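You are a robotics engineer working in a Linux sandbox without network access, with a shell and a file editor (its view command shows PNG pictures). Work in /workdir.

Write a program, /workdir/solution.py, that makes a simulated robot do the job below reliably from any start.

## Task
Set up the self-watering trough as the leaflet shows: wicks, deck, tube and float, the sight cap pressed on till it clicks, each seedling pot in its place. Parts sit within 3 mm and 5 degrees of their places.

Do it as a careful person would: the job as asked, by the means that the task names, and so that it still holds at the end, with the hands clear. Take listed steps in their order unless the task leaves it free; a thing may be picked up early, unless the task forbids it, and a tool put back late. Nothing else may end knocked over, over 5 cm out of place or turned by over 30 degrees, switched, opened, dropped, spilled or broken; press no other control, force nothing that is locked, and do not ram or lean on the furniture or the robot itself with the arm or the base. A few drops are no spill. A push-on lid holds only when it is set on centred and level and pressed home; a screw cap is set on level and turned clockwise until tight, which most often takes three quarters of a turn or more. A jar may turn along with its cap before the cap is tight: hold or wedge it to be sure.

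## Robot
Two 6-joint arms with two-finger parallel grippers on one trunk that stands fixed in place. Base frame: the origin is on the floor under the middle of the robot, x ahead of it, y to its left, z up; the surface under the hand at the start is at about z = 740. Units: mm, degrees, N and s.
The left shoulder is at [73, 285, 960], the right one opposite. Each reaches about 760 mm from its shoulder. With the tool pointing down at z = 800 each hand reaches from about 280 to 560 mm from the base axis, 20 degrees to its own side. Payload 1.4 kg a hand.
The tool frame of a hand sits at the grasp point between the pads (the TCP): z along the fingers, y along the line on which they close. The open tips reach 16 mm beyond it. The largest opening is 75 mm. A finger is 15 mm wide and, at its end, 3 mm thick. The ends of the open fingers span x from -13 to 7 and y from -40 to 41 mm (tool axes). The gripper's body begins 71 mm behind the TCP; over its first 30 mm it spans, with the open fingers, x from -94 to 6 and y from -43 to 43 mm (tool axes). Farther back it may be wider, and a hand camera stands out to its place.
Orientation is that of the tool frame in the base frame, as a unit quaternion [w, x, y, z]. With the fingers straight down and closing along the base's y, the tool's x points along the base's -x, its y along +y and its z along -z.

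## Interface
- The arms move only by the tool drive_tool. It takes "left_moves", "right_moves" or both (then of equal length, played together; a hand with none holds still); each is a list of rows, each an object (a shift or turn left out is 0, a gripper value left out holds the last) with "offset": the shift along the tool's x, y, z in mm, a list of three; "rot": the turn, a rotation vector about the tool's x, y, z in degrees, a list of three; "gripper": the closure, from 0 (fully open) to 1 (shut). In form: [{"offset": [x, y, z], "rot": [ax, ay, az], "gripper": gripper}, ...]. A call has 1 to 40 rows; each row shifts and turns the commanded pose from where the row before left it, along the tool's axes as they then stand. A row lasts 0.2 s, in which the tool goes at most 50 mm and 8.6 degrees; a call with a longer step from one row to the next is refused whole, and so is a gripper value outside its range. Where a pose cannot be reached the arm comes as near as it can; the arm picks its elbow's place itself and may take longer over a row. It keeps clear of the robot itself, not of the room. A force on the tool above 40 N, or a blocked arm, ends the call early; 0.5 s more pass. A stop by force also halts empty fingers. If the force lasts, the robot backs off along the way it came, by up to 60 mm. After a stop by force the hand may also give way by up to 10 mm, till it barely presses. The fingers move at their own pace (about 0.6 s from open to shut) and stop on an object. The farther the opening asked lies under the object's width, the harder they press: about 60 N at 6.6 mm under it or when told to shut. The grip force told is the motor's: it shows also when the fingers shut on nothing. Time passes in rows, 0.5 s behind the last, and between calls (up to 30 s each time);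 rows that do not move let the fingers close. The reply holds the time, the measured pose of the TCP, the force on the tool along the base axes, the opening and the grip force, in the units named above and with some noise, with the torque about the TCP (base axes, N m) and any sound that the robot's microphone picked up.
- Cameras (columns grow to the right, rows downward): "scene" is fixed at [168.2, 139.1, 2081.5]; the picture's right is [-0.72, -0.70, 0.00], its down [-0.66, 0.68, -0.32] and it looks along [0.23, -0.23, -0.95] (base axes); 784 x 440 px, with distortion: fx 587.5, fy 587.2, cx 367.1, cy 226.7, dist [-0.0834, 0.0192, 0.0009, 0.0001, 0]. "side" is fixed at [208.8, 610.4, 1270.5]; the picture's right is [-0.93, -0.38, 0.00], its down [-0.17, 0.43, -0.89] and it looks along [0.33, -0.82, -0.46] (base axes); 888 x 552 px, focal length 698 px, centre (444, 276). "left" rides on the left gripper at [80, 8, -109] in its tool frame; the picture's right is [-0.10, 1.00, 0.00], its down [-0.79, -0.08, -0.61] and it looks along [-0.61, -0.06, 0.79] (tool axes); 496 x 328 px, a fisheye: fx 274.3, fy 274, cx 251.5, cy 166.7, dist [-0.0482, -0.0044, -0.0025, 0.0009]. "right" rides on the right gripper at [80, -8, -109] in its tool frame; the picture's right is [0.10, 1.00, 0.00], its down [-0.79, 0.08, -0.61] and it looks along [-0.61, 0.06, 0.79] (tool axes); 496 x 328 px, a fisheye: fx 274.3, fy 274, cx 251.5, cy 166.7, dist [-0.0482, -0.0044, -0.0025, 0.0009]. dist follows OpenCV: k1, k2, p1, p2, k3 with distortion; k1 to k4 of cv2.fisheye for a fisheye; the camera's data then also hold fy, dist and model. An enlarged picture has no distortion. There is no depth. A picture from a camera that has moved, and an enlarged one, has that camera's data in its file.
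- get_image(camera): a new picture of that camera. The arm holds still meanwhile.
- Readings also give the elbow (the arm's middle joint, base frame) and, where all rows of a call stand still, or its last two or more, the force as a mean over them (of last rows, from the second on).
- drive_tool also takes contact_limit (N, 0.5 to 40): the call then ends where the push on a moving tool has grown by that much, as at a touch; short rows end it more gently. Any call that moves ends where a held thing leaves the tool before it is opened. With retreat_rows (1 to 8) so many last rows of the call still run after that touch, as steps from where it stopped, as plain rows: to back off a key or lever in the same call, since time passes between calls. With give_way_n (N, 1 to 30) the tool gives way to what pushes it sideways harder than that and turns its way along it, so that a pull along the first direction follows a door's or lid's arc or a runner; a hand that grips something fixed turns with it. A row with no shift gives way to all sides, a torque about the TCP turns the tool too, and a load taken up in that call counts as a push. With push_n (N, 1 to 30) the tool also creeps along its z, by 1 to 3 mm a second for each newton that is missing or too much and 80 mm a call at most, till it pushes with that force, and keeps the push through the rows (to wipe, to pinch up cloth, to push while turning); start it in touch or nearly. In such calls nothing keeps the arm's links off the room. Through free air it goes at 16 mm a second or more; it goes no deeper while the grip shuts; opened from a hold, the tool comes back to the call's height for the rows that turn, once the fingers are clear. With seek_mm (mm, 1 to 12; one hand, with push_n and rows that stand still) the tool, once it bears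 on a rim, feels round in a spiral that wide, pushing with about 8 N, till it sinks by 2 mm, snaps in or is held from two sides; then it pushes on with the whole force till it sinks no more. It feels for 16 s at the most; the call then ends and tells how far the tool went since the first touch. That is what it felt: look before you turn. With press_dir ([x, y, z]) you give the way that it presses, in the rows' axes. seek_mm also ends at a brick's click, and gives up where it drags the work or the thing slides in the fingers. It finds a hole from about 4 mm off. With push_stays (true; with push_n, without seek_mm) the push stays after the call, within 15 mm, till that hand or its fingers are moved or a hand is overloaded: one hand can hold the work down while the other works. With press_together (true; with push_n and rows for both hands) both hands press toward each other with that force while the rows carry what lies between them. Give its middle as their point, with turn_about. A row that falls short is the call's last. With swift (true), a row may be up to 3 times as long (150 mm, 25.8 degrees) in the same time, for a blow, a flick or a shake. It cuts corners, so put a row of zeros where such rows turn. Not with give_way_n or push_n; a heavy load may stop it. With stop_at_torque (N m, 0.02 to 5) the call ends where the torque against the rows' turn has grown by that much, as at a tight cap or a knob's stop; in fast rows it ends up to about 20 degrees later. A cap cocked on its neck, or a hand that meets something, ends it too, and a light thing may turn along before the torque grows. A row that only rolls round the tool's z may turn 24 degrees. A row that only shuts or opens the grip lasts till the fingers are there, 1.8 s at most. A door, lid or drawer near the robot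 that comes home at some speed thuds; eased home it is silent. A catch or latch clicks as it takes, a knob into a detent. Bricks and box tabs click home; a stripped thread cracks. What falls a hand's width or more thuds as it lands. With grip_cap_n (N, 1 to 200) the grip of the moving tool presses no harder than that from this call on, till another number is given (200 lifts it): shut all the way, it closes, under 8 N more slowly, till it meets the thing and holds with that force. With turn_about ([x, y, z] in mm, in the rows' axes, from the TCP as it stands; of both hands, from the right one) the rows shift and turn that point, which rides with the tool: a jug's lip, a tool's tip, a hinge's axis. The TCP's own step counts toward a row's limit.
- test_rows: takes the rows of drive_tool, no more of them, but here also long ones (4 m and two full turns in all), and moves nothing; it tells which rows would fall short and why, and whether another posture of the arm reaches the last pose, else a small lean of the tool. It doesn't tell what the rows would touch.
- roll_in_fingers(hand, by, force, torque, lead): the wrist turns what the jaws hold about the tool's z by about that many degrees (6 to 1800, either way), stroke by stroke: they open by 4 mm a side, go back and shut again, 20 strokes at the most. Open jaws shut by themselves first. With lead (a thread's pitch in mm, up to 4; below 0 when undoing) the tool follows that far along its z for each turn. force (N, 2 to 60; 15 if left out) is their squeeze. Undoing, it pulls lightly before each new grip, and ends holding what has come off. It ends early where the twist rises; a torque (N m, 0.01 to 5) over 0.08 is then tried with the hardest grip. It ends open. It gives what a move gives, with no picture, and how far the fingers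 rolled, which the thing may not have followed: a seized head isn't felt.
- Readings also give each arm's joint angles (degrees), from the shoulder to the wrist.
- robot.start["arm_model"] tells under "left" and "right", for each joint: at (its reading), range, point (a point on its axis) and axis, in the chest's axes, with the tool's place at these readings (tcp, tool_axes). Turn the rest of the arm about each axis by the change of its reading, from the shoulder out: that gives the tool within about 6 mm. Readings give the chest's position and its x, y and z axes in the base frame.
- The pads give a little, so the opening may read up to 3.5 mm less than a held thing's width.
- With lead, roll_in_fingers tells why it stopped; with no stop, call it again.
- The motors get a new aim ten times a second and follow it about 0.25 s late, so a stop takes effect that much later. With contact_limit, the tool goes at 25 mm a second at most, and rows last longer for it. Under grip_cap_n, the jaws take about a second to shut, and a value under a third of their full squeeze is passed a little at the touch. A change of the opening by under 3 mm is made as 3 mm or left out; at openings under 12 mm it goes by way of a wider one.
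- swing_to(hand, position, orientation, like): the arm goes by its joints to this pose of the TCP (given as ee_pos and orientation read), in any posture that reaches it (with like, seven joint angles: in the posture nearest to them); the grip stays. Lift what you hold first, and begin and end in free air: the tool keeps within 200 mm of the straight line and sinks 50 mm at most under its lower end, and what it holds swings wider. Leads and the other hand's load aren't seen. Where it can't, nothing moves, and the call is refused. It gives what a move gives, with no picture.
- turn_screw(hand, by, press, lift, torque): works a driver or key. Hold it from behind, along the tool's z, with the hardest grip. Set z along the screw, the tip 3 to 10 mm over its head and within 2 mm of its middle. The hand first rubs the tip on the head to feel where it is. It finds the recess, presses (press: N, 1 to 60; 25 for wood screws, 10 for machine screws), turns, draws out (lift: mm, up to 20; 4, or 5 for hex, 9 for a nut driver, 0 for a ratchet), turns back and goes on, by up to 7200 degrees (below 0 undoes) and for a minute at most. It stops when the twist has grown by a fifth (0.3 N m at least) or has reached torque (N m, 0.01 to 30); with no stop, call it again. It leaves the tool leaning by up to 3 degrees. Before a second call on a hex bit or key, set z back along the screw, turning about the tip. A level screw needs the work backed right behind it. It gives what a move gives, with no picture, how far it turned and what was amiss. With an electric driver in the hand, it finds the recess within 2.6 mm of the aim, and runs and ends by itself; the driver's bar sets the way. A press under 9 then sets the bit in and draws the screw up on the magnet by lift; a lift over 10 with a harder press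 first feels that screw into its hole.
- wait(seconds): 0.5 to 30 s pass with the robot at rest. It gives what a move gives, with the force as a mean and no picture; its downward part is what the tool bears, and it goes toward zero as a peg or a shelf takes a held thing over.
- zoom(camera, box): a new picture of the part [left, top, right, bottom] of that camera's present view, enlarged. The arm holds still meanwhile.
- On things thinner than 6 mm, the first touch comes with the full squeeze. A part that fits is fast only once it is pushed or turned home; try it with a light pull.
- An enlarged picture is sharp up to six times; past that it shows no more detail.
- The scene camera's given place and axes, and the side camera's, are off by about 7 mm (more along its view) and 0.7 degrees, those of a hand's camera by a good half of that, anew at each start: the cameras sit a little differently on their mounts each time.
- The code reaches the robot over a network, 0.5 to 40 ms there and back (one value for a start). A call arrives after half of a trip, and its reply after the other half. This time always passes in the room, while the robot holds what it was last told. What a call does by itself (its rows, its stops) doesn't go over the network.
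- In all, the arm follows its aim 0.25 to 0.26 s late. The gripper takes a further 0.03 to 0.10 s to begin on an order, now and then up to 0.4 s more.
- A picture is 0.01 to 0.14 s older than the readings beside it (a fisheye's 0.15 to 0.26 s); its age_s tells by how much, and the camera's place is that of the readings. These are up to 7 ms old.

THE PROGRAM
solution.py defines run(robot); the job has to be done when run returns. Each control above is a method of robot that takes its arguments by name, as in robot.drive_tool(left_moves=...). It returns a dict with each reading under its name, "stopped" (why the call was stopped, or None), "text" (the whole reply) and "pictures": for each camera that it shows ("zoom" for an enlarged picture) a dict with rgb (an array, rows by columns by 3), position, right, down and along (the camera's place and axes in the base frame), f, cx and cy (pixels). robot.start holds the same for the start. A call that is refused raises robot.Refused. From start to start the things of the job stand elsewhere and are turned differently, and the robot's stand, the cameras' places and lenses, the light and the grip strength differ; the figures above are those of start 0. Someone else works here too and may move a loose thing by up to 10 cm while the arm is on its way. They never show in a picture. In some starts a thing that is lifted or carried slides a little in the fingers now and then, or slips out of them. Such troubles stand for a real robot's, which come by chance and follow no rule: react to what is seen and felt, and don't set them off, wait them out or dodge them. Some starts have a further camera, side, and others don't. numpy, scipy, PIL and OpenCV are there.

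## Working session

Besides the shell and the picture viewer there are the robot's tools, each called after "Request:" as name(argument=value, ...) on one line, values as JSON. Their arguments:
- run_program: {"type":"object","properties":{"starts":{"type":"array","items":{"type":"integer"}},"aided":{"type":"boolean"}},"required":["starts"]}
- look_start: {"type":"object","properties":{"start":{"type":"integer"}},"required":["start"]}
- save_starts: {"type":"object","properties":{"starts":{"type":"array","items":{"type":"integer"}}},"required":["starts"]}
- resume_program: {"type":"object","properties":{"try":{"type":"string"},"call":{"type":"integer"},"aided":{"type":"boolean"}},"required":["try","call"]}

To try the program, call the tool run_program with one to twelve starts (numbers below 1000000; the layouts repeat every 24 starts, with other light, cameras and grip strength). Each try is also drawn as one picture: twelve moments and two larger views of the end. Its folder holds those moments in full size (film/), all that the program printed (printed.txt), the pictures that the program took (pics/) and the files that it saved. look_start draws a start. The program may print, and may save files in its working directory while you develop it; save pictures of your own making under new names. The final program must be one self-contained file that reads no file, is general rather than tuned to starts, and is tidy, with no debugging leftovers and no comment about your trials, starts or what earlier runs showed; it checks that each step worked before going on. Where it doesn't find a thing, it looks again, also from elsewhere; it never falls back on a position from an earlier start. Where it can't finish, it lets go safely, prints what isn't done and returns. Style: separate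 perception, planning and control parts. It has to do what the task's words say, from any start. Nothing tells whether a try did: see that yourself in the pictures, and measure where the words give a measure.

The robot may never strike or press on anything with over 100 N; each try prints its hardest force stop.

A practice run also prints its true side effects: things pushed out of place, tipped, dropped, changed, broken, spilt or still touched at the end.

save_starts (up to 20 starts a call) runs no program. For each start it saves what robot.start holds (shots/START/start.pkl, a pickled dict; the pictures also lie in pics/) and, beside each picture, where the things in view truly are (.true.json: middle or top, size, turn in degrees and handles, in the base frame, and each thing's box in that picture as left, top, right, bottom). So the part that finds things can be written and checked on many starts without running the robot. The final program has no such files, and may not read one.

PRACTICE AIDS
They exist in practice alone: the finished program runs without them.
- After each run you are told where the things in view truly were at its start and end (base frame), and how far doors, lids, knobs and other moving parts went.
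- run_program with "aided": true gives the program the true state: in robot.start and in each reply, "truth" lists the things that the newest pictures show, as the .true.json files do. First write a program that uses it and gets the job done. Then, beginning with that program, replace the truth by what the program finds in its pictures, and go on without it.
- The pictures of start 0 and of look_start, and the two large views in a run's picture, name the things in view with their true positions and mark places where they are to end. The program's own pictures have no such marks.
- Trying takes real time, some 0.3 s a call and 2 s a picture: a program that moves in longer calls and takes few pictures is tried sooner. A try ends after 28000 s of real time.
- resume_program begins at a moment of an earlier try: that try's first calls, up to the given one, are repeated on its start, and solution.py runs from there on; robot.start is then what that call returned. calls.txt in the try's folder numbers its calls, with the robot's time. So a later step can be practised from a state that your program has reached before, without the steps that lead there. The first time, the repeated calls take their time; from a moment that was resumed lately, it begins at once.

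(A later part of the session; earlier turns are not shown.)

```bash
cd /workdir && for s in 48 50; do grep -A22 "DROP float" runs/030_start$s/out.txt | grep -v settle | cut -c1-170; done; sed -n '1,/^class Clutter/p' src/e_survey.py
```

```text
!! DROP float row 0 of 17 call 205
!! Looking again: the float slipped out of the fingers
CHECKPOINT 206 advance
survey [c207 630s] 
   survey c211 -> None ['float']
  m89 c213 deck/seated True n91 found 1.00 score 0.84 sur 0 d [ 1.06 -1.62  0.1 ] lean 0.1 at [ 562. -214.  790.]
  m- c213 parts block/loose None
  m90 c213 blue pot/loose True n121 found 0.81 score 0.51 sur 1 d [-0.02  0.2  -0.1 ] lean 0.2 at [ 452. -125.  740.]
   search c213 -> True float round [ 550.16 -114.97  740.  ] at [ 582.28 -146.77  781.86] axis [ 0.69  0.6  -0.4 ]
sight [c213 685s] float
  m91 c216 float/loose False n51 found 0.31 score 0.18 sur 12 d [-4.83 -9.4  -8.15] lean 4.5 at [ 552. -173.  800.]
  m92 c216 deck/seated True n75 found 0.97 score 0.76 sur 2 d [-1.63  1.34  0.85] lean 0.2 at [ 561. -214.  790.]
  m93 c216 blue pot/loose True n54 found 0.89 score 0.47 sur 1 d [ 0.06 -0.73 -0.26] lean 0.2 at [ 452. -125.  740.]
  m94 c218 deck/seated True n90 found 0.93 score 0.74 sur 2 d [ 0.07  0.09 -0.03] lean 0.4 at [ 562. -214.  790.]
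  m95 c218 float/loose True n35 found 0.60 score 0.43 sur 176 d [-9.65 -5.79 -0.13] lean 28.8 at [ 543. -178.  797.]
  m96 c218 blue pot/loose True n43 found 0.79 score 0.57 sur 0 d [0.16 0.37 0.09] lean 0.1 at [ 452. -124.  740.]
sight [c218 714s] parts block
  m97 c220 blue pot/loose True n114 found 0.83 score 0.50 sur 3 d [-2.89  1.84 -1.07] lean 0.2 at [ 451. -124.  740.]
  m98 c220 pink pot/loose True n105 found 0.94 score 0.62 sur 2 d [-1.69 -1.23  1.67] lean 0.4 at [ 282. -220.  740.]
!! DROP float row 2 of 19 call 274
!! Looking again: the float slipped out of the fingers
CHECKPOINT 275 advance
survey [c276 918s] 
   survey c280 -> None ['float']
  m105 c282 deck/seated True n94 found 1.00 score 0.85 sur 2 d [2.66 1.88 2.73] lean 0.3 at [ 615. -175.  790.]
   search c282 -> False float round [632.78 -79.67 740.  ] at [632.78 -79.67 871.28] axis [-0.01 -0.01  1.  ]
  m106 c285 deck/seated True n70 found 0.97 score 0.83 sur 0 d [ 0.61 -2.02  0.35] lean 0.1 at [ 615. -175.  790.]
   search c285 -> False float round [632.78 -79.67 740.  ] at [632.78 -79.67 871.28] axis [-0.01 -0.01  1.  ]
  m107 c287 deck/seated True n137 found 0.97 score 0.76 sur 1 d [ 1.92 -1.87  0.57] lean 0.2 at [ 615. -175.  790.]
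  m108 c287 blue pot/loose True n124 found 0.81 score 0.49 sur 2 d [-1.32  1.66 -0.01] lean 0.3 at [ 497. -106.  740.]
   search c287 -> False float round [ 623.95 -116.46  739.72] at [632.78 -79.67 871.28] axis [-0.01 -0.01  1.  ]
  m109 c290 deck/seated True n93 found 0.96 score 0.81 sur 1 d [-0.52  1.07  0.73] lean 0.1 at [ 616. -175.  790.]
  m110 c290 blue pot/loose True n65 found 0.83 score 0.55 sur 4 d [ 0.72  0.13 -0.26] lean 0.1 at [ 498. -106.  740.]
   search c290 -> True float round [ 623.95 -116.46  739.72] at [ 590.84 -209.96  763.93] axis [0.03 0.03 1.  ]
sight [c290 1049s] float
  m111 c292 sight cap/loose True n145 found 0.83 score 0.53 sur 1 d [ 0.61 -1.09 -1.13] lean 1.4 at [ 479. -198.  756.]
  m112 c292 deck/seated True n90 found 0.92 score 0.75 sur 2 d [ 0.72 -0.66  0.82] lean 0.2 at [ 616. -175.  790.]
# ======================================================================================
# Perception: finding things on the table
# ======================================================================================

PIXEL = 1.2                                   # mm on the table for a pixel of the plan view
CORNER, EXTENT = np.array([100.0, 820.0]), np.array([860.0, 1640.0])     # its nearest left corner, and its size


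def plan_view(views):
    """Joins pictures from one place into the view of a camera there that looks straight down."""
    eye = views[0].told[:3, 3]
    f, size = (eye[2] - TABLE) / PIXEL, tuple((EXTENT / PIXEL).astype(int))
    centre = (eye[:2] - CORNER) * (1, -1) / PIXEL
    axes = np.diag([1.0, -1.0, -1.0])
    total, weight = np.zeros((*size[::-1], 3), np.float32), np.full((*size[::-1], 1), 1e-9, np.float32)
    for view in views:
        lens = np.array([[view.f, 0, view.centre[0]], [0, view.f, view.centre[1]], [0, 0, 1]])
        H = lens @ view.told[:3, :3].T @ axes @ np.array([[1, 0, -centre[0]], [0, 1, -centre[1]], [0, 0, f]])
        inside = cv2.distanceTransform(np.pad(np.ones(view.size[::-1] - 2, np.uint8), 1), cv2.DIST_L1, 3)
        image, inside = (cv2.warpPerspective(a.astype(np.float32), H, size, flags=cv2.INTER_LINEAR | cv2.WARP_INVERSE_MAP)
                         for a in (view.rgb, inside))
        shared = (inside > 2) & (weight[..., 0] > 4)
        if shared.sum() > 500:
            image *= (total[shared] / weight[shared]).mean(0) / image[shared].mean(0)
        total += image * inside[..., None] ** 2
        weight += inside[..., None] ** 2
    rgb = np.clip(total / weight, 0, 255).astype(np.uint8)
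    return View(dict(rgb=rgb, f=f, cx=centre[0] + 0.5, cy=centre[1] + 0.5, position=eye, right=axes[0], down=axes[1], along=axes[2]))


def disc(radius):
    return cv2.getStructuringElement(cv2.MORPH_ELLIPSE, (2 * int(radius / PIXEL) + 1,) * 2)


def main_patch(mask):
    """The largest connected patch of a plan view's mask in front of the robot."""
    count, labels = cv2.connectedComponents(mask.astype(np.uint8), connectivity=4)
    middle = labels[len(labels) // 6:-len(labels) // 6, int(230 / PIXEL):int(600 / PIXEL)]
    return labels == 1 + np.bincount(middle.ravel(), minlength=count + 2)[1:].argmax()


def lookup(image, pixels):
    x, y = np.moveaxis(np.rint(pixels).astype(int), -1, 0)
    return image[np.clip(y, 0, image.shape[0] - 1), np.clip(x, 0, image.shape[1] - 1)]


def resting_poses(kind, lying):
    """The ways that a part can rest on the table over the origin."""
    if not kind.round:
        turns = {LEAFLET: (224, 320), BLOCK: (0, 180)}.get(kind, (0, 360))
        return frame(about(2, np.arange(*turns, 4)), TABLE * UP)
    if not lying:
        return frame(None, TABLE * UP)[None]
    turns = about(2, np.arange(0, 180 if kind.reversible else 360, 6)) @ about(1, 90)
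    return frame(turns, (TABLE + kind.radius) * UP - turns[..., 2] * kind.height / 2)


def sweep(view, eye, shape, poses, spots, plausible, blur):
    """Scores a shape's edges for every pose moved to every spot; gives the best (score, pose) of each neighbourhood.

    `plausible` gives, for a pose, the spots that are worth scoring and a head start for each. `eye` is the camera's pose.
    """
    found, back = [], inv(eye)
    for pose in poses:
        worth, bonus = plausible(pose, spots)
        cells = (worth[:, :2] // 160) @ (100, 1)
        for cell in np.unique(cells):
            here = worth[cells == cell]
            middle = here.mean(0)
            T = back @ shifted(pose, middle)
            samples = Samples(view, shape, T, ())
            if len(samples) < 8:
                continue
            some = np.linspace(0, len(samples) - 1, min(len(samples), 70)).astype(int)
            pixels = view.project(apply(T, samples.points[some]) + ((here - middle) @ eye[:3, :3])[:, None])
            scores = saturate(view.response(pixels, samples.normals[some], samples.cues[some], blur)).mean(1)
            scores += bonus[cells == cell]
            for _ in range(4):
                best = scores.argmax()
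                found.append((scores[best], shifted(pose, here[best])))
                scores[np.linalg.norm(here - here[best], axis=1) < 15] = -1
    return sorted(found, key=lambda item: -item[0])


def distinct(rough, kind, tries, count):
    """The best `count` poses of a sweep that differ from each other, with up to `tries` of them at one place."""
    poses, tried = [], np.zeros((0, 2, 3))
    for _, pose in rough:
        marks = apply(pose, [UP * kind.height / 2, kind.corners()[0]])
        apart = np.linalg.norm(tried - marks, axis=2)
        if (apart[:, 0] < 25).sum() < tries and (apart[:, 1] > 10).all():
            poses, tried = poses + [pose], np.vstack([tried, marks[None]])
            if len(poses) == count:
                break
    return poses


def spots_round(point, within, step):
    """A grid at height 0 round a point, as far as the table may extend."""
    spots = np.stack(np.meshgrid(np.arange(170, 860, step), np.arange(-760, 760, step), 0.0), -1).reshape(-1, 3)
    return spots[np.linalg.norm(spots[:, :2] - point[:2], axis=1) < within]


def opened(mask, radius):
    return cv2.morphologyEx(mask.astype(np.uint8), cv2.MORPH_OPEN, disc(radius)) > 0


class Survey:
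    """Finds parts in a plan view, one after the other; what is left over is clutter."""

    def __init__(self, view, eye):
        self.view, self.eye = view, eye
        gx, gy = view.slopes(1.2)
        self.plain = opened((np.sqrt((gx ** 2 + gy ** 2).mean(2)) < 0.085) & (view.rgb.max(2) > 0), 5)
        self.bare = main_patch(self.plain)
        self.unexplained = ~self.bare & (view.rgb.max(2) > 0)
        self.shaded = np.zeros(self.bare.shape, bool)
        self.known = []

    def pixels(self, points):
        return self.view.project(apply(inv(self.eye), points))

    def silhouette(self, kind, pose, margin):
        mask = np.zeros(self.bare.shape, np.uint8)
        cv2.fillConvexPoly(mask, cv2.convexHull(np.rint(self.pixels(apply(pose, kind.corners()))).astype(np.int32)), 1)
        return cv2.dilate(mask, disc(margin)) > 0

    def explain(self, kind, pose):
        self.known.append((kind.shape, inv(self.eye) @ pose, 0.5))
        self.unexplained &= ~self.silhouette(kind, pose, 4)
        self.shaded |= self.silhouette(kind, pose, 22)

    def overlook(self, points, radius):
        """Leaves out what lies behind a thick line through the points, such as an arm."""
        mask = np.zeros(self.bare.shape, np.uint8)
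        width = 2 * radius * self.view.f / apply(inv(self.eye), points)[:, 2].min()
        cv2.polylines(mask, [np.rint(self.pixels(points)).astype(np.int32)], False, 1, int(width))
        self.unexplained &= mask == 0

    def _plausible(self, kind, mask, pose, spots):
        """A part lies where the mask is, with some bare table and little that is unexplained round it."""
        def share(points, of=mask):
            return lookup(of, self.pixels(points + spots[:, None])).mean(1)
        if kind.round:
            inside = apply(pose, np.outer((0.1, 0.3, 0.6, 0.9), UP * kind.steps[0][1]))
            outside, most = ring_points(kind.radius + 35, 0, n=12) + inside.mean(0), 0.55
            least, bare = (0.2, 0.3) if kind is CAP else (0.4, 0.1)
            spots = spots[share(outside, self.bare) > bare]
        else:
            x, y, a, b, _ = kind.slabs[0]
            rim = np.array([(i, j, 0) for i in (-1, -0.5, 0, 0.5, 1) for j in (-1, 1)] + [(-1, 0, 0), (1, 0, 0)])
            inside, outside = (apply(pose, rim * (a, b, 0) + np.sign(rim) * margin + (x, y, 0)) for margin in (-3, 25))
            least, most = 0.65, 0.75
            spots = spots[share(inside[4:6]) > 0]
        spots = spots[share(inside) > least]
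        spots = spots[share(outside) < most]
        return spots, (0.1 if kind.round else 0.4) * (share(inside) - share(outside))

    def alone(self, kind, pose):
        """The share of bare table round a part at this pose."""
        return lookup(self.bare, self.pixels(ring_points(kind.radius + 35, 0, n=12) + apply(pose, kind.shape.centre))).mean()

    def fit(self, kind, pose, covariance):
        return fit_shape(self.view, kind.far_shape, inv(self.eye) @ pose, covariance, self.known)

    def candidates(self, kind, poses, near, within):
        """Fits of the part's shape within some distance of a point."""
        mask = opened(self.unexplained, 2) if kind.round else self.unexplained
        step, tries = (1.5, 6) if kind is CAP else (2.0, 2) if kind.round else (5.0, 3)
        spots = spots_round(near, within, step)
        small = opened(mask & ~opened(mask, kind.radius + 25), 2) if kind.round else mask
        spots = spots[lookup(cv2.dilate(small.astype(np.uint8), disc(9)), self.pixels(spots + TABLE * UP)) > 0]
        rough = sweep(self.view, self.eye, kind.far_shape, poses, spots,
                      lambda *a: self._plausible(kind, mask, *a), 1.5 if kind.round else 3)
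        fits = [self.fit(kind, pose, level_variances(pose, (step, step, 8), (0.6, 0.6, 4)))
                for pose in distinct(rough, kind, tries, tries * (8 if kind.round else 3))]
        fits = sorted((f for f in fits if f and f.seen > 0.4), key=lambda f: -f.score)
        for pose in [kind.turned_round(self.eye @ f.pose) for f in fits[:2] if kind.two_ended]:
            fits.append(self.fit(kind, pose, level_variances(pose, (6, 6, 4) if kind.round else 2, (0.6, 0.6, 3))))
        return [f for f in fits if f]


class Clutter:
```

```bash
cd /workdir/dev && cat > e_tmp.py <<'E'
from ed import *
sub('src/b_parts.py','''UPRIGHT = (0, 8, 15, 22, 29, 35, 40, 45, 50, 55)
''','''UPRIGHT = (0, 8, 15, 22, 29, 35, 40, 45, 50, 55)
''')
sub('src/b_parts.py','''def end_grasps(length, penalty):''','''def cross_grasps(height, width):
    """For a part that lies: the fingers point across its axis rather than along it."""
    return side_grasps(height, width, (60, 65, 70, 90, 105, 120, 130, 140, -40, -45, -50, -60, -75, -90, -105, -120), 90, 0.5)


def end_grasps(length, penalty):''')
between('src/b_parts.py','WICK = Kind(','DECK = Kind(','''WICK = Kind("wick", wick_shape(), side_grasps(22, 14, UPRIGHT) + side_grasps(28, 14, UPRIGHT, penalty=0.7)
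            + side_grasps(31, 14, UPRIGHT[4:], penalty=3) + cross_grasps(26, 14) + end_grasps(36, 2),
            steps=[(7, 36)], reversible=True)
''')
between('src/b_parts.py','TUBE = Kind(',None,'''TUBE = Kind("tube", tube_shape(), side_grasps(58, 24, UPRIGHT) + cross_grasps(55, 24), steps=[(12, 70)], squeeze=25, reversible=True)
FLOAT = Kind("float", float_shape(), side_grasps(76, 13, UPRIGHT) + cross_grasps(76, 13), steps=[(8, 88)])
CAP = Kind("sight cap", cap_shape(0.74), side_grasps(28, 26.5, UPRIGHT + (60, 65, 70), 35) + side_grasps(38, 26.5, (45, 50, 55), 35, 0.5)
           + cross_grasps(28, 26.5)[3:] + end_grasps(50, 2), steps=[(15, 50)], squeeze=35, two_ended=True, far_shape=cap_shape(3.4))
POTS = {colour: Kind(colour + " pot", pot_shape(colour), side_grasps(43, 50, UPRIGHT) + cross_grasps(41, 50),
                     steps=[(25, 50), (20, 94)], squeeze=20) for colour in POT_SEATS}


''')
sub('src/e_survey.py','''def sweep(view''','''def fallen_poses(kind):
    """The same for a part that may also lean on something."""
    if not kind.round:
        return resting_poses(kind, False)
    leans = ((0, 360), (14, 45), (75, 8), (90, 6), (105, 8))[:5 - kind.reversible]
    turns = np.array([about(2, turn) @ about(1, lean) for lean, step in leans for turn in range(0, 360, step)])
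    lowest = (turns[:, 2] @ kind.corners().T).min(1)
    return frame(turns, np.outer(TABLE - lowest, UP) - turns[..., 2] * (1, 1, 0) * kind.height / 2)


def sweep(view''')
between('src/e_survey.py','    def perches(self','    def survey(self, viewer','''    def perches(self, kind, point, within):
        """Spots round a point, with their heights over the table, on which a part may have come to rest."""
        spots = spots_round(point, within, 3.0 if kind.round else 6.0)
        perches, inside = [spots], (LEDGE + PLATE,) if self.deck.state == "seated" else (FLOOR + 3, 30, RIM)
        for base, half, levels in ((self.trough, (135, 40), inside), (self.block, (115, 22), (BLOCK.height,))):
            over = np.abs(apply(inv(base.pose), spots)[:, :2]) < np.array(half) + (0 if kind.round else 90)
            perches += [spots[over.all(1)] + level * UP for level in levels if base.state == "loose"]
        return np.vstack(perches)

''')
sub('src/e_survey.py','''        if thing is self.trough:
            return self.either_way(thing) or''','''        if thing is self.trough:
            return self.either_way(thing) or''')
between('src/e_teyes.py','        poses = list(guesses)','        if fits:','''        rough = sweep(view, eye, kind.shape, fallen_poses(kind), self.bench.perches(kind, point, within),
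                      lambda pose, spots: (spots, np.zeros(len(spots))), 3)
        poses, fits = distinct(rough, kind, 3, 21), []
        poses += [kind.turned_round(pose) for pose in poses if kind.two_ended]
        for pose, in_sight in [(pose, 0) for pose in guesses] + [(pose, 0.6) for pose in poses]:
            T, covariance = inv(eye) @ pose, level_variances(pose, (4, 4, 7), (6, 6, 4))
            fit = fit_shape(view, kind.shape, T, covariance, screens)
            if (fit and fit.count >= 25 and fit.seen > in_sight and fit.found > 0.65 and fit.score > 0.3 and fit.surprise(T, covariance) < 15
                    and thing.refutations(eye @ fit.pose) < 2 and self.bench.fits_with(thing, eye @ fit.pose)):
                fits.append(fit)
''')
between('src/f_plan.py','def sources_of(room, thing):','def best_route','''def sources_of(room, thing):
    """The thing's site. One that lies may also be taken askew, and either way round if its ends are alike."""
    kind, rises = thing.kind, np.arange(30.0, 100, 10)
    rise = rises[(room.clearance(shifted(thing.pose, np.outer(rises, UP)), kind.balls(), table=False) > 3).argmax()]
    if not thing.lying:
        return [Site(thing.pose, rise, play, (7 - play) / 3) for play in (7.0, 4.0)]
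    ways = [(0, 7.0, 0), (0, 4.0, 1)] + [(skew, 5 + abs(skew) / 7, 3 + abs(skew) / 2) for skew in (-20, -12, 12, 20)]
    return [Site(shifted(kind.turned_round(thing.pose, turn + skew), max(kind.spare, 2 * bool(skew)) * UP), rise, play, penalty)
            for turn in (0, 180)[:1 + kind.reversible] for skew, play, penalty in ways]


''')
sub('src/f_plan.py','poses = frame(R, spots + lying * (UP * kind.radius - R[:, 2] * kind.height / 2))','poses = frame(R, spots + lying * (UP * (kind.radius + kind.spare) - R[:, 2] * kind.height / 2))')
sub('src/b_parts.py','''for x, y, a, b, _ in slabs)

''','''for x, y, a, b, _ in slabs)
        self.spare = max(10.5 - self.radius, 0)      # a thin part that lies is held this much higher, to keep the tips off the table

''')
sub('src/j_job.py','''                if not unsure:
                    raise''','''                if not unsure:
                    things[0].refute(0.5)
                    raise''')
E
python3 e_tmp.py; cat > t35.py <<'E'
from t30 import *
for a in sys.argv[1:]:
    run,name=a.split(':'); n=max(int(f.split('ck')[-1]) for f in glob.glob(rundir(run)+'/ck*'))
    job=load(run,n); pl=job.planner
    t=[t for t in job.bench.things if t.kind.name==name and t.state!='seated'][0]
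    print(run,n,name,t.state,t.middle,t.pose[:3,2],t.sighted)
    things,seats=job.open_steps()[0]; targets=[s for seat in seats for s in seat.sites()]
    t0=time.time(); c,h=pl.route(t,targets); print('route',c,time.time()-t0)
    for x in h: print('   ',x.hand.side,x.grasp.width,round(heading(-x.take[:3,0])),round(-np.arctan2(x.take[2,0],-x.take[2,2])/DEG),x.take[:3,3].round(),x.source.play,x.source.penalty,'->',round(heading(-x.leave[:3,0])),round(-np.arctan2(x.leave[2,0],-x.leave[2,2])/DEG),x.leave[:3,3].round(),x.target.pose[2,2].round())
E
OMP_NUM_THREADS=1 python3 t35.py 030_start51:wick 030_start49:tube
```

```text
030_start51 108 wick loose [ 443.21 -231.31  745.92] [-0.97  0.22  0.05] True
route 20.058052415593284 8.146115064620972
    right 14 -13 47 [ 428. -228.  757.] 7.0 0 -> -120 -40 [ 322. -506.  774.] 1.0
    right 14 -40 22 [ 322. -498.  777.] 6.0 0.0 -> 20 22 [ 530. -156.  786.] 1.0
030_start49 234 tube loose [ 438.81 -345.29  753.38] [ 0.8   0.6  -0.02] True
route 16.996404052311462 4.404648780822754
    right 24 37 1 [ 421. -356.  763.] 7.0 0 -> 90 0 [ 325. -295.  762.] 0.0
    right 24 -90 -20 [ 325. -298.  761.] 6.0 0.0 -> 0 70 [ 528. -291.  811.] 1.0
```

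```bash
cd /workdir; ls; ls dev runs | head -150; wc -l src/*.py; cat dev/drop.py; cat dev/build.py
```

```text
cache
dev
pics
runs
shots
solution.py
src
start0
v
dev:
build.py
cal2.py
calib.py
cat.py
ck.py
collect.py
common.py
drop.py
e_body.py
e_look.py
e_scene.py
e_servo.py
e_servo2.py
e_stiff.py
e_tmp.py
ed.py
exp_base.py
fing.pkl
fing.py
kin.py
layouts.py
leaf.py
leaf2.py
lib.py
log.py
mont.py
pl.py
plotlay.py
r.py
rec.py
sv.py
sv2.py
sv3.py
sv4.py
sv5.py
svall.sh
t1.py
t10.py
t11.py
t12.py
t13.py
t14.py
t15.py
t2.py
t20.py
t21.py
t3.py
t30.py
t31.py
t32.py
t33.py
t34.py
t35.py
t4.py
t5.py
t6.py
t7.py
t8.py
t9.py
t_body.py
t_body2.py
t_body3.py
t_drive.py
t_drive2.py
t_f.py
t_servo.py
t_servo2.py
vm.py
vm2.py

runs:
003_start0
005_start0
006_start0
007_start0
008_start0
008_start1
008_start6
009_start10
009_start11
009_start12
009_start13
009_start14
009_start2
009_start3
009_start4
009_start5
009_start7
009_start8
009_start9
010_start15
010_start16
010_start17
010_start18
010_start19
010_start20
010_start21
010_start22
010_start23
011_start0
011_start3
012_start3
013_start3
013_start5
014_start3
015_start3
016_start3
017_start3
018_start0
018_start3
018_start5
018_start6
019_start3
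020_start3
021_start3
022_start3
023_start3
024_start1
024_start10
024_start11
024_start2
024_start4
024_start7
024_start8
024_start9
025_start1
025_start12
025_start13
025_start4
026_start100
026_start101
026_start102
026_start103
026_start104
026_start105
026_start106
026_start107
026_start96
026_start97
026_start98
026_start99
027_start14
027_start15
027_start16
027_start17
027_start18
027_start19
027_start20
027_start21
   310 src/a_geometry.py
   239 src/b_parts.py
   195 src/c_edges.py
   149 src/d_belief.py
   417 src/e_survey.py
   112 src/e_teyes.py
   332 src/f_plan.py
   163 src/h_hand.py
   322 src/i_handle.py
   147 src/j_job.py
  2386 total
_DROP=dict(todo=None,armed=None)
def _arm(cls):
    f=cls.carry
    def g(self,hand,sites):
        if _DROP['todo'] is None:
            _DROP['rng']=np.random.default_rng(int(abs(self.bench.trough.pose[0,3])*1000)+SEED); _DROP['todo']=set(DROPS)
        name=hand.held.kind.name
        if name in _DROP['todo']: _DROP['todo'].discard(name); _DROP['armed']=name
        return f(self,hand,sites)
    cls.carry=g
_arm(Handler)
_ga=_Rob.__getattr__
def _ga2(s,n):
    call=_ga(s,n)
    if n!='drive_tool' or not _DROP['armed']: return call
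    def c(**k):
        key=next(x for x in k if x.endswith('_moves')); rows=k[key]
        if any(h.held and h.side+'_moves'==key for h in _S['job'].hands) and len(rows)>6:
            i=int(_DROP['rng'].uniform(*WHEN)*(len(rows)-5)); rows[i]['gripper']=0.1; rows[i+3]['gripper']=1.0
            P('!! DROP',_DROP['armed'],'row',i,'of',len(rows),'call',_S['calls']+1); _DROP['armed']=None
            call(**k); _S['calls']-=0
            return call(**{key:[{'gripper':1.0}]})
        return call(**k)
    return c
_Rob.__getattr__=_ga2
SEED=0; WHEN=(0,0.35); DROPS=['wick','tube','float','sight cap','yellow pot','deck']
import glob,sys,base64,os
src=''.join(open(f).read() for f in sorted(glob.glob('/workdir/src/*.py')))
for f in sys.argv[1:]:
    src+='\n\n'+(f"STATE={base64.b64encode(open(f,'rb').read())!r}" if os.path.basename(f).startswith('ck') else open(f).read())
open('/workdir/solution.py','w').write(src.rstrip()+'\n'); compile(src,'s','exec')
```

```bash
cd /workdir; cat src/j_job.py src/i_handle.py
```

```text
# ======================================================================================
# The job
# ======================================================================================

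def leaflet_steps(b):
    """The steps in the leaflet's order, each as (parts, their seats)."""
    wick_seats = [Seat(b.trough, x, FLOOR, [10], 62, 2.5, ((0, 0), (4, 1), (7, 3))) for x in WICK_SEATS]
    steps = [(b.wicks, wick_seats),
             ([b.deck], [Seat(b.trough, 0, LEDGE, [12], 24, 5, ((0, 0),))]),
             ([b.tube], [Seat(b.deck, TUBE_SEAT, FLOOR - LEDGE, [45.6, 10], 62, 4, ((0, 0), (4, 1)), snug=45.6)]),
             ([b.float], [Seat(b.tube, 0, 0, [70], 80, 4, ((4, 0), (10, 0.5)))]),
             ([b.cap], [Seat(b.tube, 0, 70 - CAP_DEPTH, [26, CAP_DEPTH], 36, 4, ((0, 0),), snug=CAP_DEPTH)])]
    for colour in ("yellow", "pink", "blue"):
        drops = ((1, 0), (5, 0.7), (10, 1.5), (17, 3))
        steps.append(([b.pots[colour]], [Seat(b.deck, POT_SEATS[colour], -26, [30], 40, 2.5, drops)]))
    return steps


class Job:
    """Works through the steps, and starts afresh from what it sees whenever something has gone wrong."""

    PATIENCE = 32          # for one part: each pick or place takes 1 of it, each trouble 4

    def __init__(self, robot):
        self.bench = Bench()
        self.hands = [Hand(robot, side, self.bench.belief) for side in ("left", "right")]
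        self.eyes = Eyes(robot, self.bench, self.hands)
        self.planner = Planner(self.bench, self.hands)
        self.handler = Handler(self.bench, self.eyes, self.planner, self.hands)
        self.steps, self.failures = leaflet_steps(self.bench), (Trouble, robot.Refused, np.linalg.LinAlgError)
        self.hop, self.surveyed, self.deliveries = None, False, 0

    def prepare(self):
        """Measures how the hands' cameras sit, and clears the scene camera's view."""
        for hand in self.hands:
            for gap in (FULL_GAP, 40):
                hand.open(gap)
                self.eyes.find_fingers(hand)
            hand.follow([hand.parked])

    def survey(self):
        for hand in self.hands:
            self.handler.park(hand)
        self.eyes.survey()
        self.surveyed = True

    def find_trough(self):
        trough = self.bench.trough
        if trough.state == "lost":
            self.handler.search(trough)
            self.survey()
        self.handler.sight([min(self.hands, key=lambda hand: np.linalg.norm(hand.arm.base - trough.middle))], trough)
        self.eyes.map_clutter()

    def fetch(self, things, seats):
        """Picks up one of the things, or what is in its way."""
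        if all(thing.state == "lost" for thing in things):
            self.handler.search(things[0], seats)
        things, seen = [thing for thing in things if thing.state == "loose"], set()
        while True:
            plan = self.planner.next_hop(things, [site for seat in seats for site in seat.sites()])
            if not plan:
                unsure = [t for t in things + self.bench.neighbours(seats[0].pose[:3, 3], 150) if not t.sighted]
                if not unsure:
                    things[0].refute(0.5)
                    raise Trouble(f"there is no way to bring the {things[0].kind.name} to its place")
                self.handler.sight(self.hands, unsure[0])
                continue
            thing, self.hop = plan
            if (thing, self.hop.hand) in seen:
                self.deliveries = 0
                return self.handler.take(thing, self.hop)
            self.handler.approach(thing, self.hop)
            seen.add((thing, self.hop.hand))

    def deliver(self, hand):
        """Brings the held part to where its hop ends; where that fails again and again, it is set down to be taken anew."""
        self.deliveries += 1
        target = self.hop.target
        hopeful = self.bench.trough.sighted and self.deliveries <= (2 if target.seat else 1)
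        site = hopeful and self.handler.carry(hand, target.seat.sites() if target.seat else [target])
        if not site:
            self.handler.put_aside(hand)
        elif site.seat:
            self.handler.insert(hand, site)
        else:
            self.handler.set_down(hand, site)

    def open_steps(self):
        """The parts and the free seats of the steps that aren't done."""
        steps = [([t for t in things if t.state != "seated"],
                  [seat for seat in seats if not any(t.state == "seated" and t.place is seat for t in things)])
                 for things, seats in self.steps]
        return [(things, seats) for things, seats in steps if seats]

    def advance(self):
        """Does what is to be done next; tells whether the job is finished."""
        if not self.surveyed:
            self.survey()
        holders, steps = [hand for hand in self.hands if hand.held], self.open_steps()
        if holders:
            self.deliver(holders[0])
        elif self.bench.trough.state == "lost" or not self.bench.trough.sighted:
            self.find_trough()
        elif steps:
            self.fetch(*steps[0])
        else:
            self.handler.review([*self.bench.pots.values(), self.bench.cap])
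            return True
        return False

    def work(self):
        patience, fewest = self.PATIENCE, np.inf
        while patience > 0:
            try:
                if self.advance():
                    return
                patience -= 1
            except self.failures as trouble:
                print("Looking again:", trouble)
                patience, self.surveyed = patience - 4, False
            left = sum(len(seats) for _, seats in self.open_steps())
            if left < fewest:
                patience, fewest = self.PATIENCE, left

    def finish(self):
        """Lets go of what is still held, draws the hands back and tells how the job stands."""
        for hand in self.hands:
            for action in (self.handler.put_aside, self.handler.put_aside, self.handler.park):
                try:
                    if hand.held or action == self.handler.park:
                        action(hand)
                except self.failures as trouble:
                    print("While clearing up:", trouble)
        left = [thing.kind.name for things, _ in self.open_steps() for thing in things]
        print("Not done: " + ", ".join(left) if left else "The trough is set up.")


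def run(robot):
    job = Job(robot)
    job.prepare()
    try:
        job.work()
    finally:
        job.finish()


# ======================================================================================
# Control: taking, carrying and placing parts
# ======================================================================================

class Trouble(Exception):
    """A step didn't go as planned; the bench has to be looked over again."""


class Handler:
    """Carries out hops, checking each stage by sight and touch."""

    def __init__(self, bench, eyes, planner, hands):
        self.bench, self.eyes, self.planner, self.hands = bench, eyes, planner, hands

    # ---- travelling

    def balls(self, hand):
        balls = hand_balls(hand.gap)
        if hand.held:
            part = hand.held.kind.balls()
            balls = np.vstack([balls, np.c_[apply(hand.held.local, part[:, :3]), part[:, 3]]])
        return balls

    def swing(self, hand, q, gap=None):
        """Travels to the joint angles through free air."""
        room = self.planner.room()
        for _ in range(3):
            way = find_way(room, hand.arm, hand.joints, q, self.balls(hand))
            arrived = hand.follow(way[1:], 25 if hand.held else 35, gap)
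            self.check_grip(hand)
            if arrived:
                return
            hand.go(shifted(hand.pose, 15 * UP))
        raise Trouble("the arm doesn't get through")

    def travel(self, hand, pose, gap=None):
        for other in self.hands:
            if other is not hand:
                self.park(other)
        self.swing(hand, hand.arm.solve(pose)[0], gap)
        hand.settle(pose, 4, 1)

    def park(self, hand):
        if np.abs(hand.joints - hand.parked).max() > 8:
            self.swing(hand, hand.parked)

    def check_grip(self, hand):
        if hand.held and hand.gap < hand.held_gap - 4:
            thing, hand.held = hand.held, None
            thing.lose()
            raise Trouble(f"the {thing.kind.name} slipped out of the fingers")

    # ---- looking

    def look_over(self, hand, thing):
        """Measures a loose thing and its neighbours, the plainest first; tells what `Eyes.measure` tells of the thing."""
        bench, eyes = self.bench, self.eyes
        near = [t for t in bench.neighbours(thing.middle, 110) if t is not thing]
        for t in near + [thing]:
            t.doubt(t.shake() / 8)
        view, seen = eyes.picture(hand, [thing], 80), {}
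        for t in sorted(near + [thing], key=lambda t: -eyes.in_sight(hand, view, bench.stand_in(t))):
            if t is thing and bench.either_way(thing) and not thing.sighted:
                eyes.check_ends(hand, view, thing)
            seen[t] = eyes.measure(hand, view, bench.stand_in(t))
        if seen[thing]:
            thing.sighted = hand.registered = True
        missing = [t for t in near if seen[t] is False and not t.rechecked and t.in_full_view(hand.camera, view)]
        for t in near:
            t.rechecked = t in missing or (t.rechecked and not seen[t])
        if missing:
            raise Trouble(f"the {missing[0].kind.name} may have been moved")
        return seen[thing]

    def register(self, hand):
        """Finds out where a hand's camera truly is, from its fingers and from the trough."""
        trough = self.bench.trough
        for _, pose in self.planner.viewpoints([hand], trough.corners, 260, trough)[:1]:
            self.travel(hand, pose, FULL_GAP)
            self.eyes.find_fingers(hand)
            self.look_over(hand, trough)

    def sight(self, hands, thing):
        """Makes sure from a safe height that a loose thing is where it is thought to be."""
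        for hand, pose in self.planner.viewpoints(hands, thing.corners, 260, thing)[:2]:
            if not hand.registered:
                self.register(hand)
                if thing is self.bench.trough and thing.sighted:
                    return
            self.travel(hand, pose, FULL_GAP)
            if self.look_over(hand, thing):
                return
        thing.refute(0 if thing.sighted else 1)
        raise Trouble(f"the {thing.kind.name} isn't where it was")

    def search(self, thing, seats=()):
        """Looks with the hands' cameras for a thing that the scene camera doesn't show."""
        guesses = [shifted(seat.pose, up * UP) for seat in seats for up in (0, 10)]
        for n, point in enumerate(self.planner.search_places(thing)):
            within = 110 if thing.kind.round else 160
            for hand, pose in self.planner.viewpoints(self.hands, ring_points(60, 15, n=8) + point, 2.6 * within)[:2 if n < 3 else 1]:
                self.travel(hand, pose, FULL_GAP)
                if self.eyes.search(hand, thing, point, within, guesses):
                    return
        raise Trouble(f"the {thing.kind.name} is nowhere to be seen")

    def measure_held(self, hand):
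        thing = hand.held
        thing.doubt(thing.shake() / 100)
        if self.eyes.measure(hand, self.eyes.picture(hand, [thing], 8), thing) is False:
            raise Trouble(f"the {thing.kind.name} isn't seen in the fingers")

    # ---- taking

    def hover(self, thing, hop):
        """Brings the open hand over the thing; tells whether it sees it from there."""
        gap, rise = opening(hop.grasp, hop.source), max(thing.top - hop.take[2, 3] + 30, 45)
        pose = hover_pose(self.planner.room(), hop.hand.arm, hop.take, rise, hand_balls(gap))
        self.travel(hop.hand, pose, min(gap + 20, FULL_GAP))
        return self.look_over(hop.hand, thing)

    def approach(self, thing, hop):
        """Looks at the thing with the hand that is to take it."""
        if not (hop.hand.registered and self.hover(thing, hop)):
            self.sight([hop.hand], thing)

    def take(self, thing, hop):
        hand, kind, gap = hop.hand, thing.kind, opening(hop.grasp, hop.source)
        grasp, rise = inv(thing.pose) @ hop.take, max(thing.top - hop.take[2, 3] + 20, 20)
        away = twist_between(hand.pose, hop.take)
        if np.linalg.norm(away[3:]) > 12 * DEG or np.linalg.norm(away[:3]) > 1.5 * rise + 60:
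            self.hover(thing, hop)
        above = shifted(thing.pose @ grasp, rise * UP)
        hand.go(shifted(above, max(hand.pose[2, 3] - above[2, 3], 0) * UP), above, gap=gap)
        for height in (rise, 0):
            seen = self.eyes.measure(hand, self.eyes.picture(hand, [thing], 8), thing)
            if seen is False and height:
                raise Trouble(f"the {kind.name} isn't where it was")
            if seen is None:
                self.look_over(hand, thing)
            hand.settle(shifted(thing.pose @ grasp, height * UP), 1.2)
            hand.settle(thing.pose @ grasp, 1.2)
        hand.close(kind.squeeze)
        if not -4 < hand.gap - hop.grasp.width < (8 if thing.lying else 3):
            hand.open(gap)
            hand.go(above)
            thing.refute(0.4)
            raise Trouble(f"the fingers didn't close well on the {kind.name}")
        thing.grip(hand.tool, hop.grasp)
        hand.held, hand.held_gap = thing, hand.gap
        hand.go(shifted(hand.pose, hop.source.rise * UP))
        self.check_grip(hand)

    # ---- setting down

    def holding_at(self, hand, pose):
        """The tool's pose that brings the held part to a pose; a round part keeps its present spin."""
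        thing = hand.held
        if thing.kind.round:
            pose = frame(turn_onto(thing.pose[:3, 2], pose[:3, 2]) @ thing.pose[:3, :3], pose[:3, 3])
        return pose @ inv(thing.local)

    def carry(self, hand, sites):
        """Takes the held part to a place above the best of the sites, and tells which; None if none will do."""
        placing = self.planner.placing(hand.held, hand, sites)
        if placing:
            self.travel(hand, shifted(placing[1], placing[0].rise * UP))
        return placing and placing[0]

    def release(self, hand, site):
        thing, hand.held = hand.held, None
        hand.open(min(hand.gap + 2 * site.play + 1, FULL_GAP))
        hand.go(shifted(hand.pose, max(thing.top - hand.pose[2, 3] + 25, 25) * UP), step=8)

    def set_down(self, hand, site):
        """Lowers the held part onto the table and lets it go."""
        thing = hand.held
        self.eyes.measure(hand, self.eyes.picture(hand, [thing], 8), thing)
        hand.settle(self.holding_at(hand, shifted(site.pose, 5 * UP)), 0.8)
        hand.settle(self.holding_at(hand, shifted(site.pose, -0.5 * UP)), 0.8, 2)
        self.check_grip(hand)
        if thing.pose[2, 3] > site.pose[2, 3] + 9:
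            raise Trouble(f"something is under the {thing.kind.name}")
        thing.rest(shifted(site.pose, (thing.pose - site.pose)[:3, 3] * (1, 1, 0)), 3, 4)
        self.release(hand, site)

    def put_aside(self, hand):
        """Sets the held part down at any free place."""
        site = self.carry(hand, self.planner.stops(self.planner.room(), hand.held)) or self.carry(
            hand, self.planner.stops(self.planner.room(), hand.held, lying=True))
        if not site:
            raise Trouble(f"there is no place for the {hand.held.kind.name}")
        self.set_down(hand, site)

    # ---- inserting

    def hold_over(self, hand, seat, height):
        return self.holding_at(hand, shifted(seat.pose, height * UP))

    def look_in(self, hand, seat):
        self.check_grip(hand)
        view = hand.camera.look_at(seat.outline(hand.held), 8)
        for thing in dict.fromkeys((self.bench.landmark, seat.guide, hand.held)):
            self.eyes.measure(hand, view, thing)

    def align(self, hand, seat, height):
        """Holds the part `height` over its seat, looking and correcting until it is about centred there."""
        for _ in range(4):
            hand.settle(self.hold_over(hand, seat, height), 1.0, 3, hand.held.local[:3, 3])
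            self.look_in(hand, seat)
            if seat.offset(hand.held) < 2 and seat.lean(hand.held) < 1.5:
                return

    def lower(self, hand, seat, height, width=0.0):
        """Centres the part and lowers it gently to a height over its seat; tells whether it got there.

        With a `width` it bears on what it meets, and feels round in a spiral that wide.
        """
        goal = self.hold_over(hand, seat, height)
        spiral = [shifted(goal, direction(30 * i) * width * np.sqrt(i / 32)) for i in range(1, 33)] + [goal]
        hand.go(shifted(goal, (hand.pose - goal)[2, 3] * UP), goal, *spiral * bool(width), step=3, touching=True)
        self.check_grip(hand)
        return hand.pose[2, 3] - goal[2, 3] < 3

    def enter(self, hand, seat, height):
        """Leads the part's foot through an opening; where it meets the rim, it feels for the way in."""
        for width in (2.0, 3.0, 4.0):
            self.align(hand, seat, height + 3)
            if self.lower(hand, seat, height - 6):
                return
            self.look_in(hand, seat)
            if self.lower(hand, seat, height - 7, width):
                return
            self.look_in(hand, seat)
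            hand.go(self.hold_over(hand, seat, height + 3))
        raise Trouble(f"the {hand.held.kind.name} doesn't go in")

    def leaning(self, hand, seat, way, clear, out, height, lean):
        """The tool's pose that leans the held part one `way`, with its foot `out` mm off its seat toward `clear`."""
        return self.holding_at(hand, frame(rot(np.cross(UP, way) * lean * DEG), seat.pose[:3, 3] + out * clear + height * UP))

    def hook(self, hand, seat, gate):
        """Works a part through a snug opening: its low side catches the rim, and it is righted while drawn against it."""
        thing, ahead = hand.held, heading(hand.pose[:3, 2] - hand.pose[:3, 0])
        ways = [direction(ahead + turn) for turn in (0, 180, 90, -90)]
        poses = np.array([self.leaning(hand, seat, way, way, 0, gate, 15) for way in ways])
        way = ways[np.argmin(hold_costs(self.planner.room(), hand.arm, poses, hand.gap, 5) + (0, 1, 3, 3))]
        clear = way if thing.kind is CAP else -way      # the cap goes round its rim, the tube inside
        at, foot = functools.partial(self.leaning, hand, seat, way, clear), thing.local[:3, 3]
        for out, over in ((3, 1), (4.5, 0), (2, 0.5), (6, -1)):
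            for _ in range(2):
                hand.settle(at(out, gate + 6, 15), 0.8, 3, foot)
                self.look_in(hand, seat)
            hand.go(at(out, gate + over, 15), step=3, touching=True)
            hand.bear([(at(0, gate + over, 15), 0 * UP), (at(1 - out, gate + over - 0.5, 15), -0.7 * clear)], foot)
            hand.bear([(at(-2, gate - 1, 10), -0.7 * clear - UP), (at(-2, gate - 3, 5), -0.7 * clear - 2 * UP),
                       (at(-1, gate - 6, 0), -0.3 * clear - 3 * UP)], foot)
            self.look_in(hand, seat)
            if seat.height(thing) < gate - 3 and seat.offset(thing) < 7 and seat.lean(thing) < 6:
                return
            hand.go(shifted(hand.pose, (gate + 7 - seat.height(thing)) * UP))
        raise Trouble(f"the {thing.kind.name} doesn't go in")

    def press(self, hand, seat):
        """Presses the cap down, harder each time, till it clicks."""
        for force in (14, 20, 26, 32, 32):
            pose = self.hold_over(hand, seat, seat.height(hand.held))
            hand.bear([(pose, -f * UP) for f in (3, force, force, 0)], hand.held.local[:3, 3])
            self.look_in(hand, seat)
            if hand.clicked:
                return
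        if seat.height(hand.held) > 2:
            raise Trouble("the sight cap doesn't go home")
        print("The sight cap is pressed home, but no click was heard.")

    def insert(self, hand, site):
        """Leads the held part through its seat's openings, one after the other, and lets it go there."""
        thing, seat, landmark = hand.held, site.seat, self.bench.landmark
        self.measure_held(hand)
        self.bench.trough.doubt(self.bench.trough.shake() / 8)
        if self.eyes.measure(hand, self.eyes.picture(hand, [landmark], 10), landmark) is False:
            raise Trouble("the trough isn't where it was")
        hand.clicked = False
        for gate in seat.gates:
            if gate > site.drop:
                (self.hook if gate == seat.snug else self.enter)(hand, seat, gate)
        if thing.kind is CAP:
            self.press(hand, seat)
        elif seat.height(thing) > site.drop + 2:
            self.lower(hand, seat, site.drop)
        thing.seat(seat)
        self.release(hand, site)
        self.inspect([hand], thing)

    def sits(self, hand, view, thing):
        """Whether the picture shows the part in its place."""
        for guide in dict.fromkeys((self.bench.landmark, thing.place.guide)):
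            self.eyes.measure(hand, view, guide)
        return self.eyes.measure(hand, view, thing) and thing.place.holds(thing)

    def inspect(self, hands, thing):
        """Looks, if need be from several sides, at whether a part that was let go sits in its place."""
        for hand, pose in self.planner.viewpoints(hands, thing.corners, 180 + thing.kind.radius, thing):
            self.travel(hand, pose)
            if self.sits(hand, self.eyes.picture(hand, [thing], 60 if thing.kind.round else 15), thing):
                return
            thing.seat(thing.place)
        if thing.kind is not CAP:      # its click has shown that it is home
            thing.lose()
            raise Trouble(f"the {thing.kind.name} doesn't sit right")

    def review(self, things):
        """Checks in one picture that the things still sit in their places, and looks closer where it doesn't show that."""
        for hand, pose in self.planner.viewpoints(self.hands, np.vstack([t.corners for t in things]), 260, *things)[:1]:
            self.travel(hand, pose)
            view = self.eyes.picture(hand, [self.bench.trough, *things], 10)
            things = [t for t in things if not self.sits(hand, view, t)]
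        for thing in things:
            thing.seat(thing.place)
            self.inspect(self.hands, thing)
```

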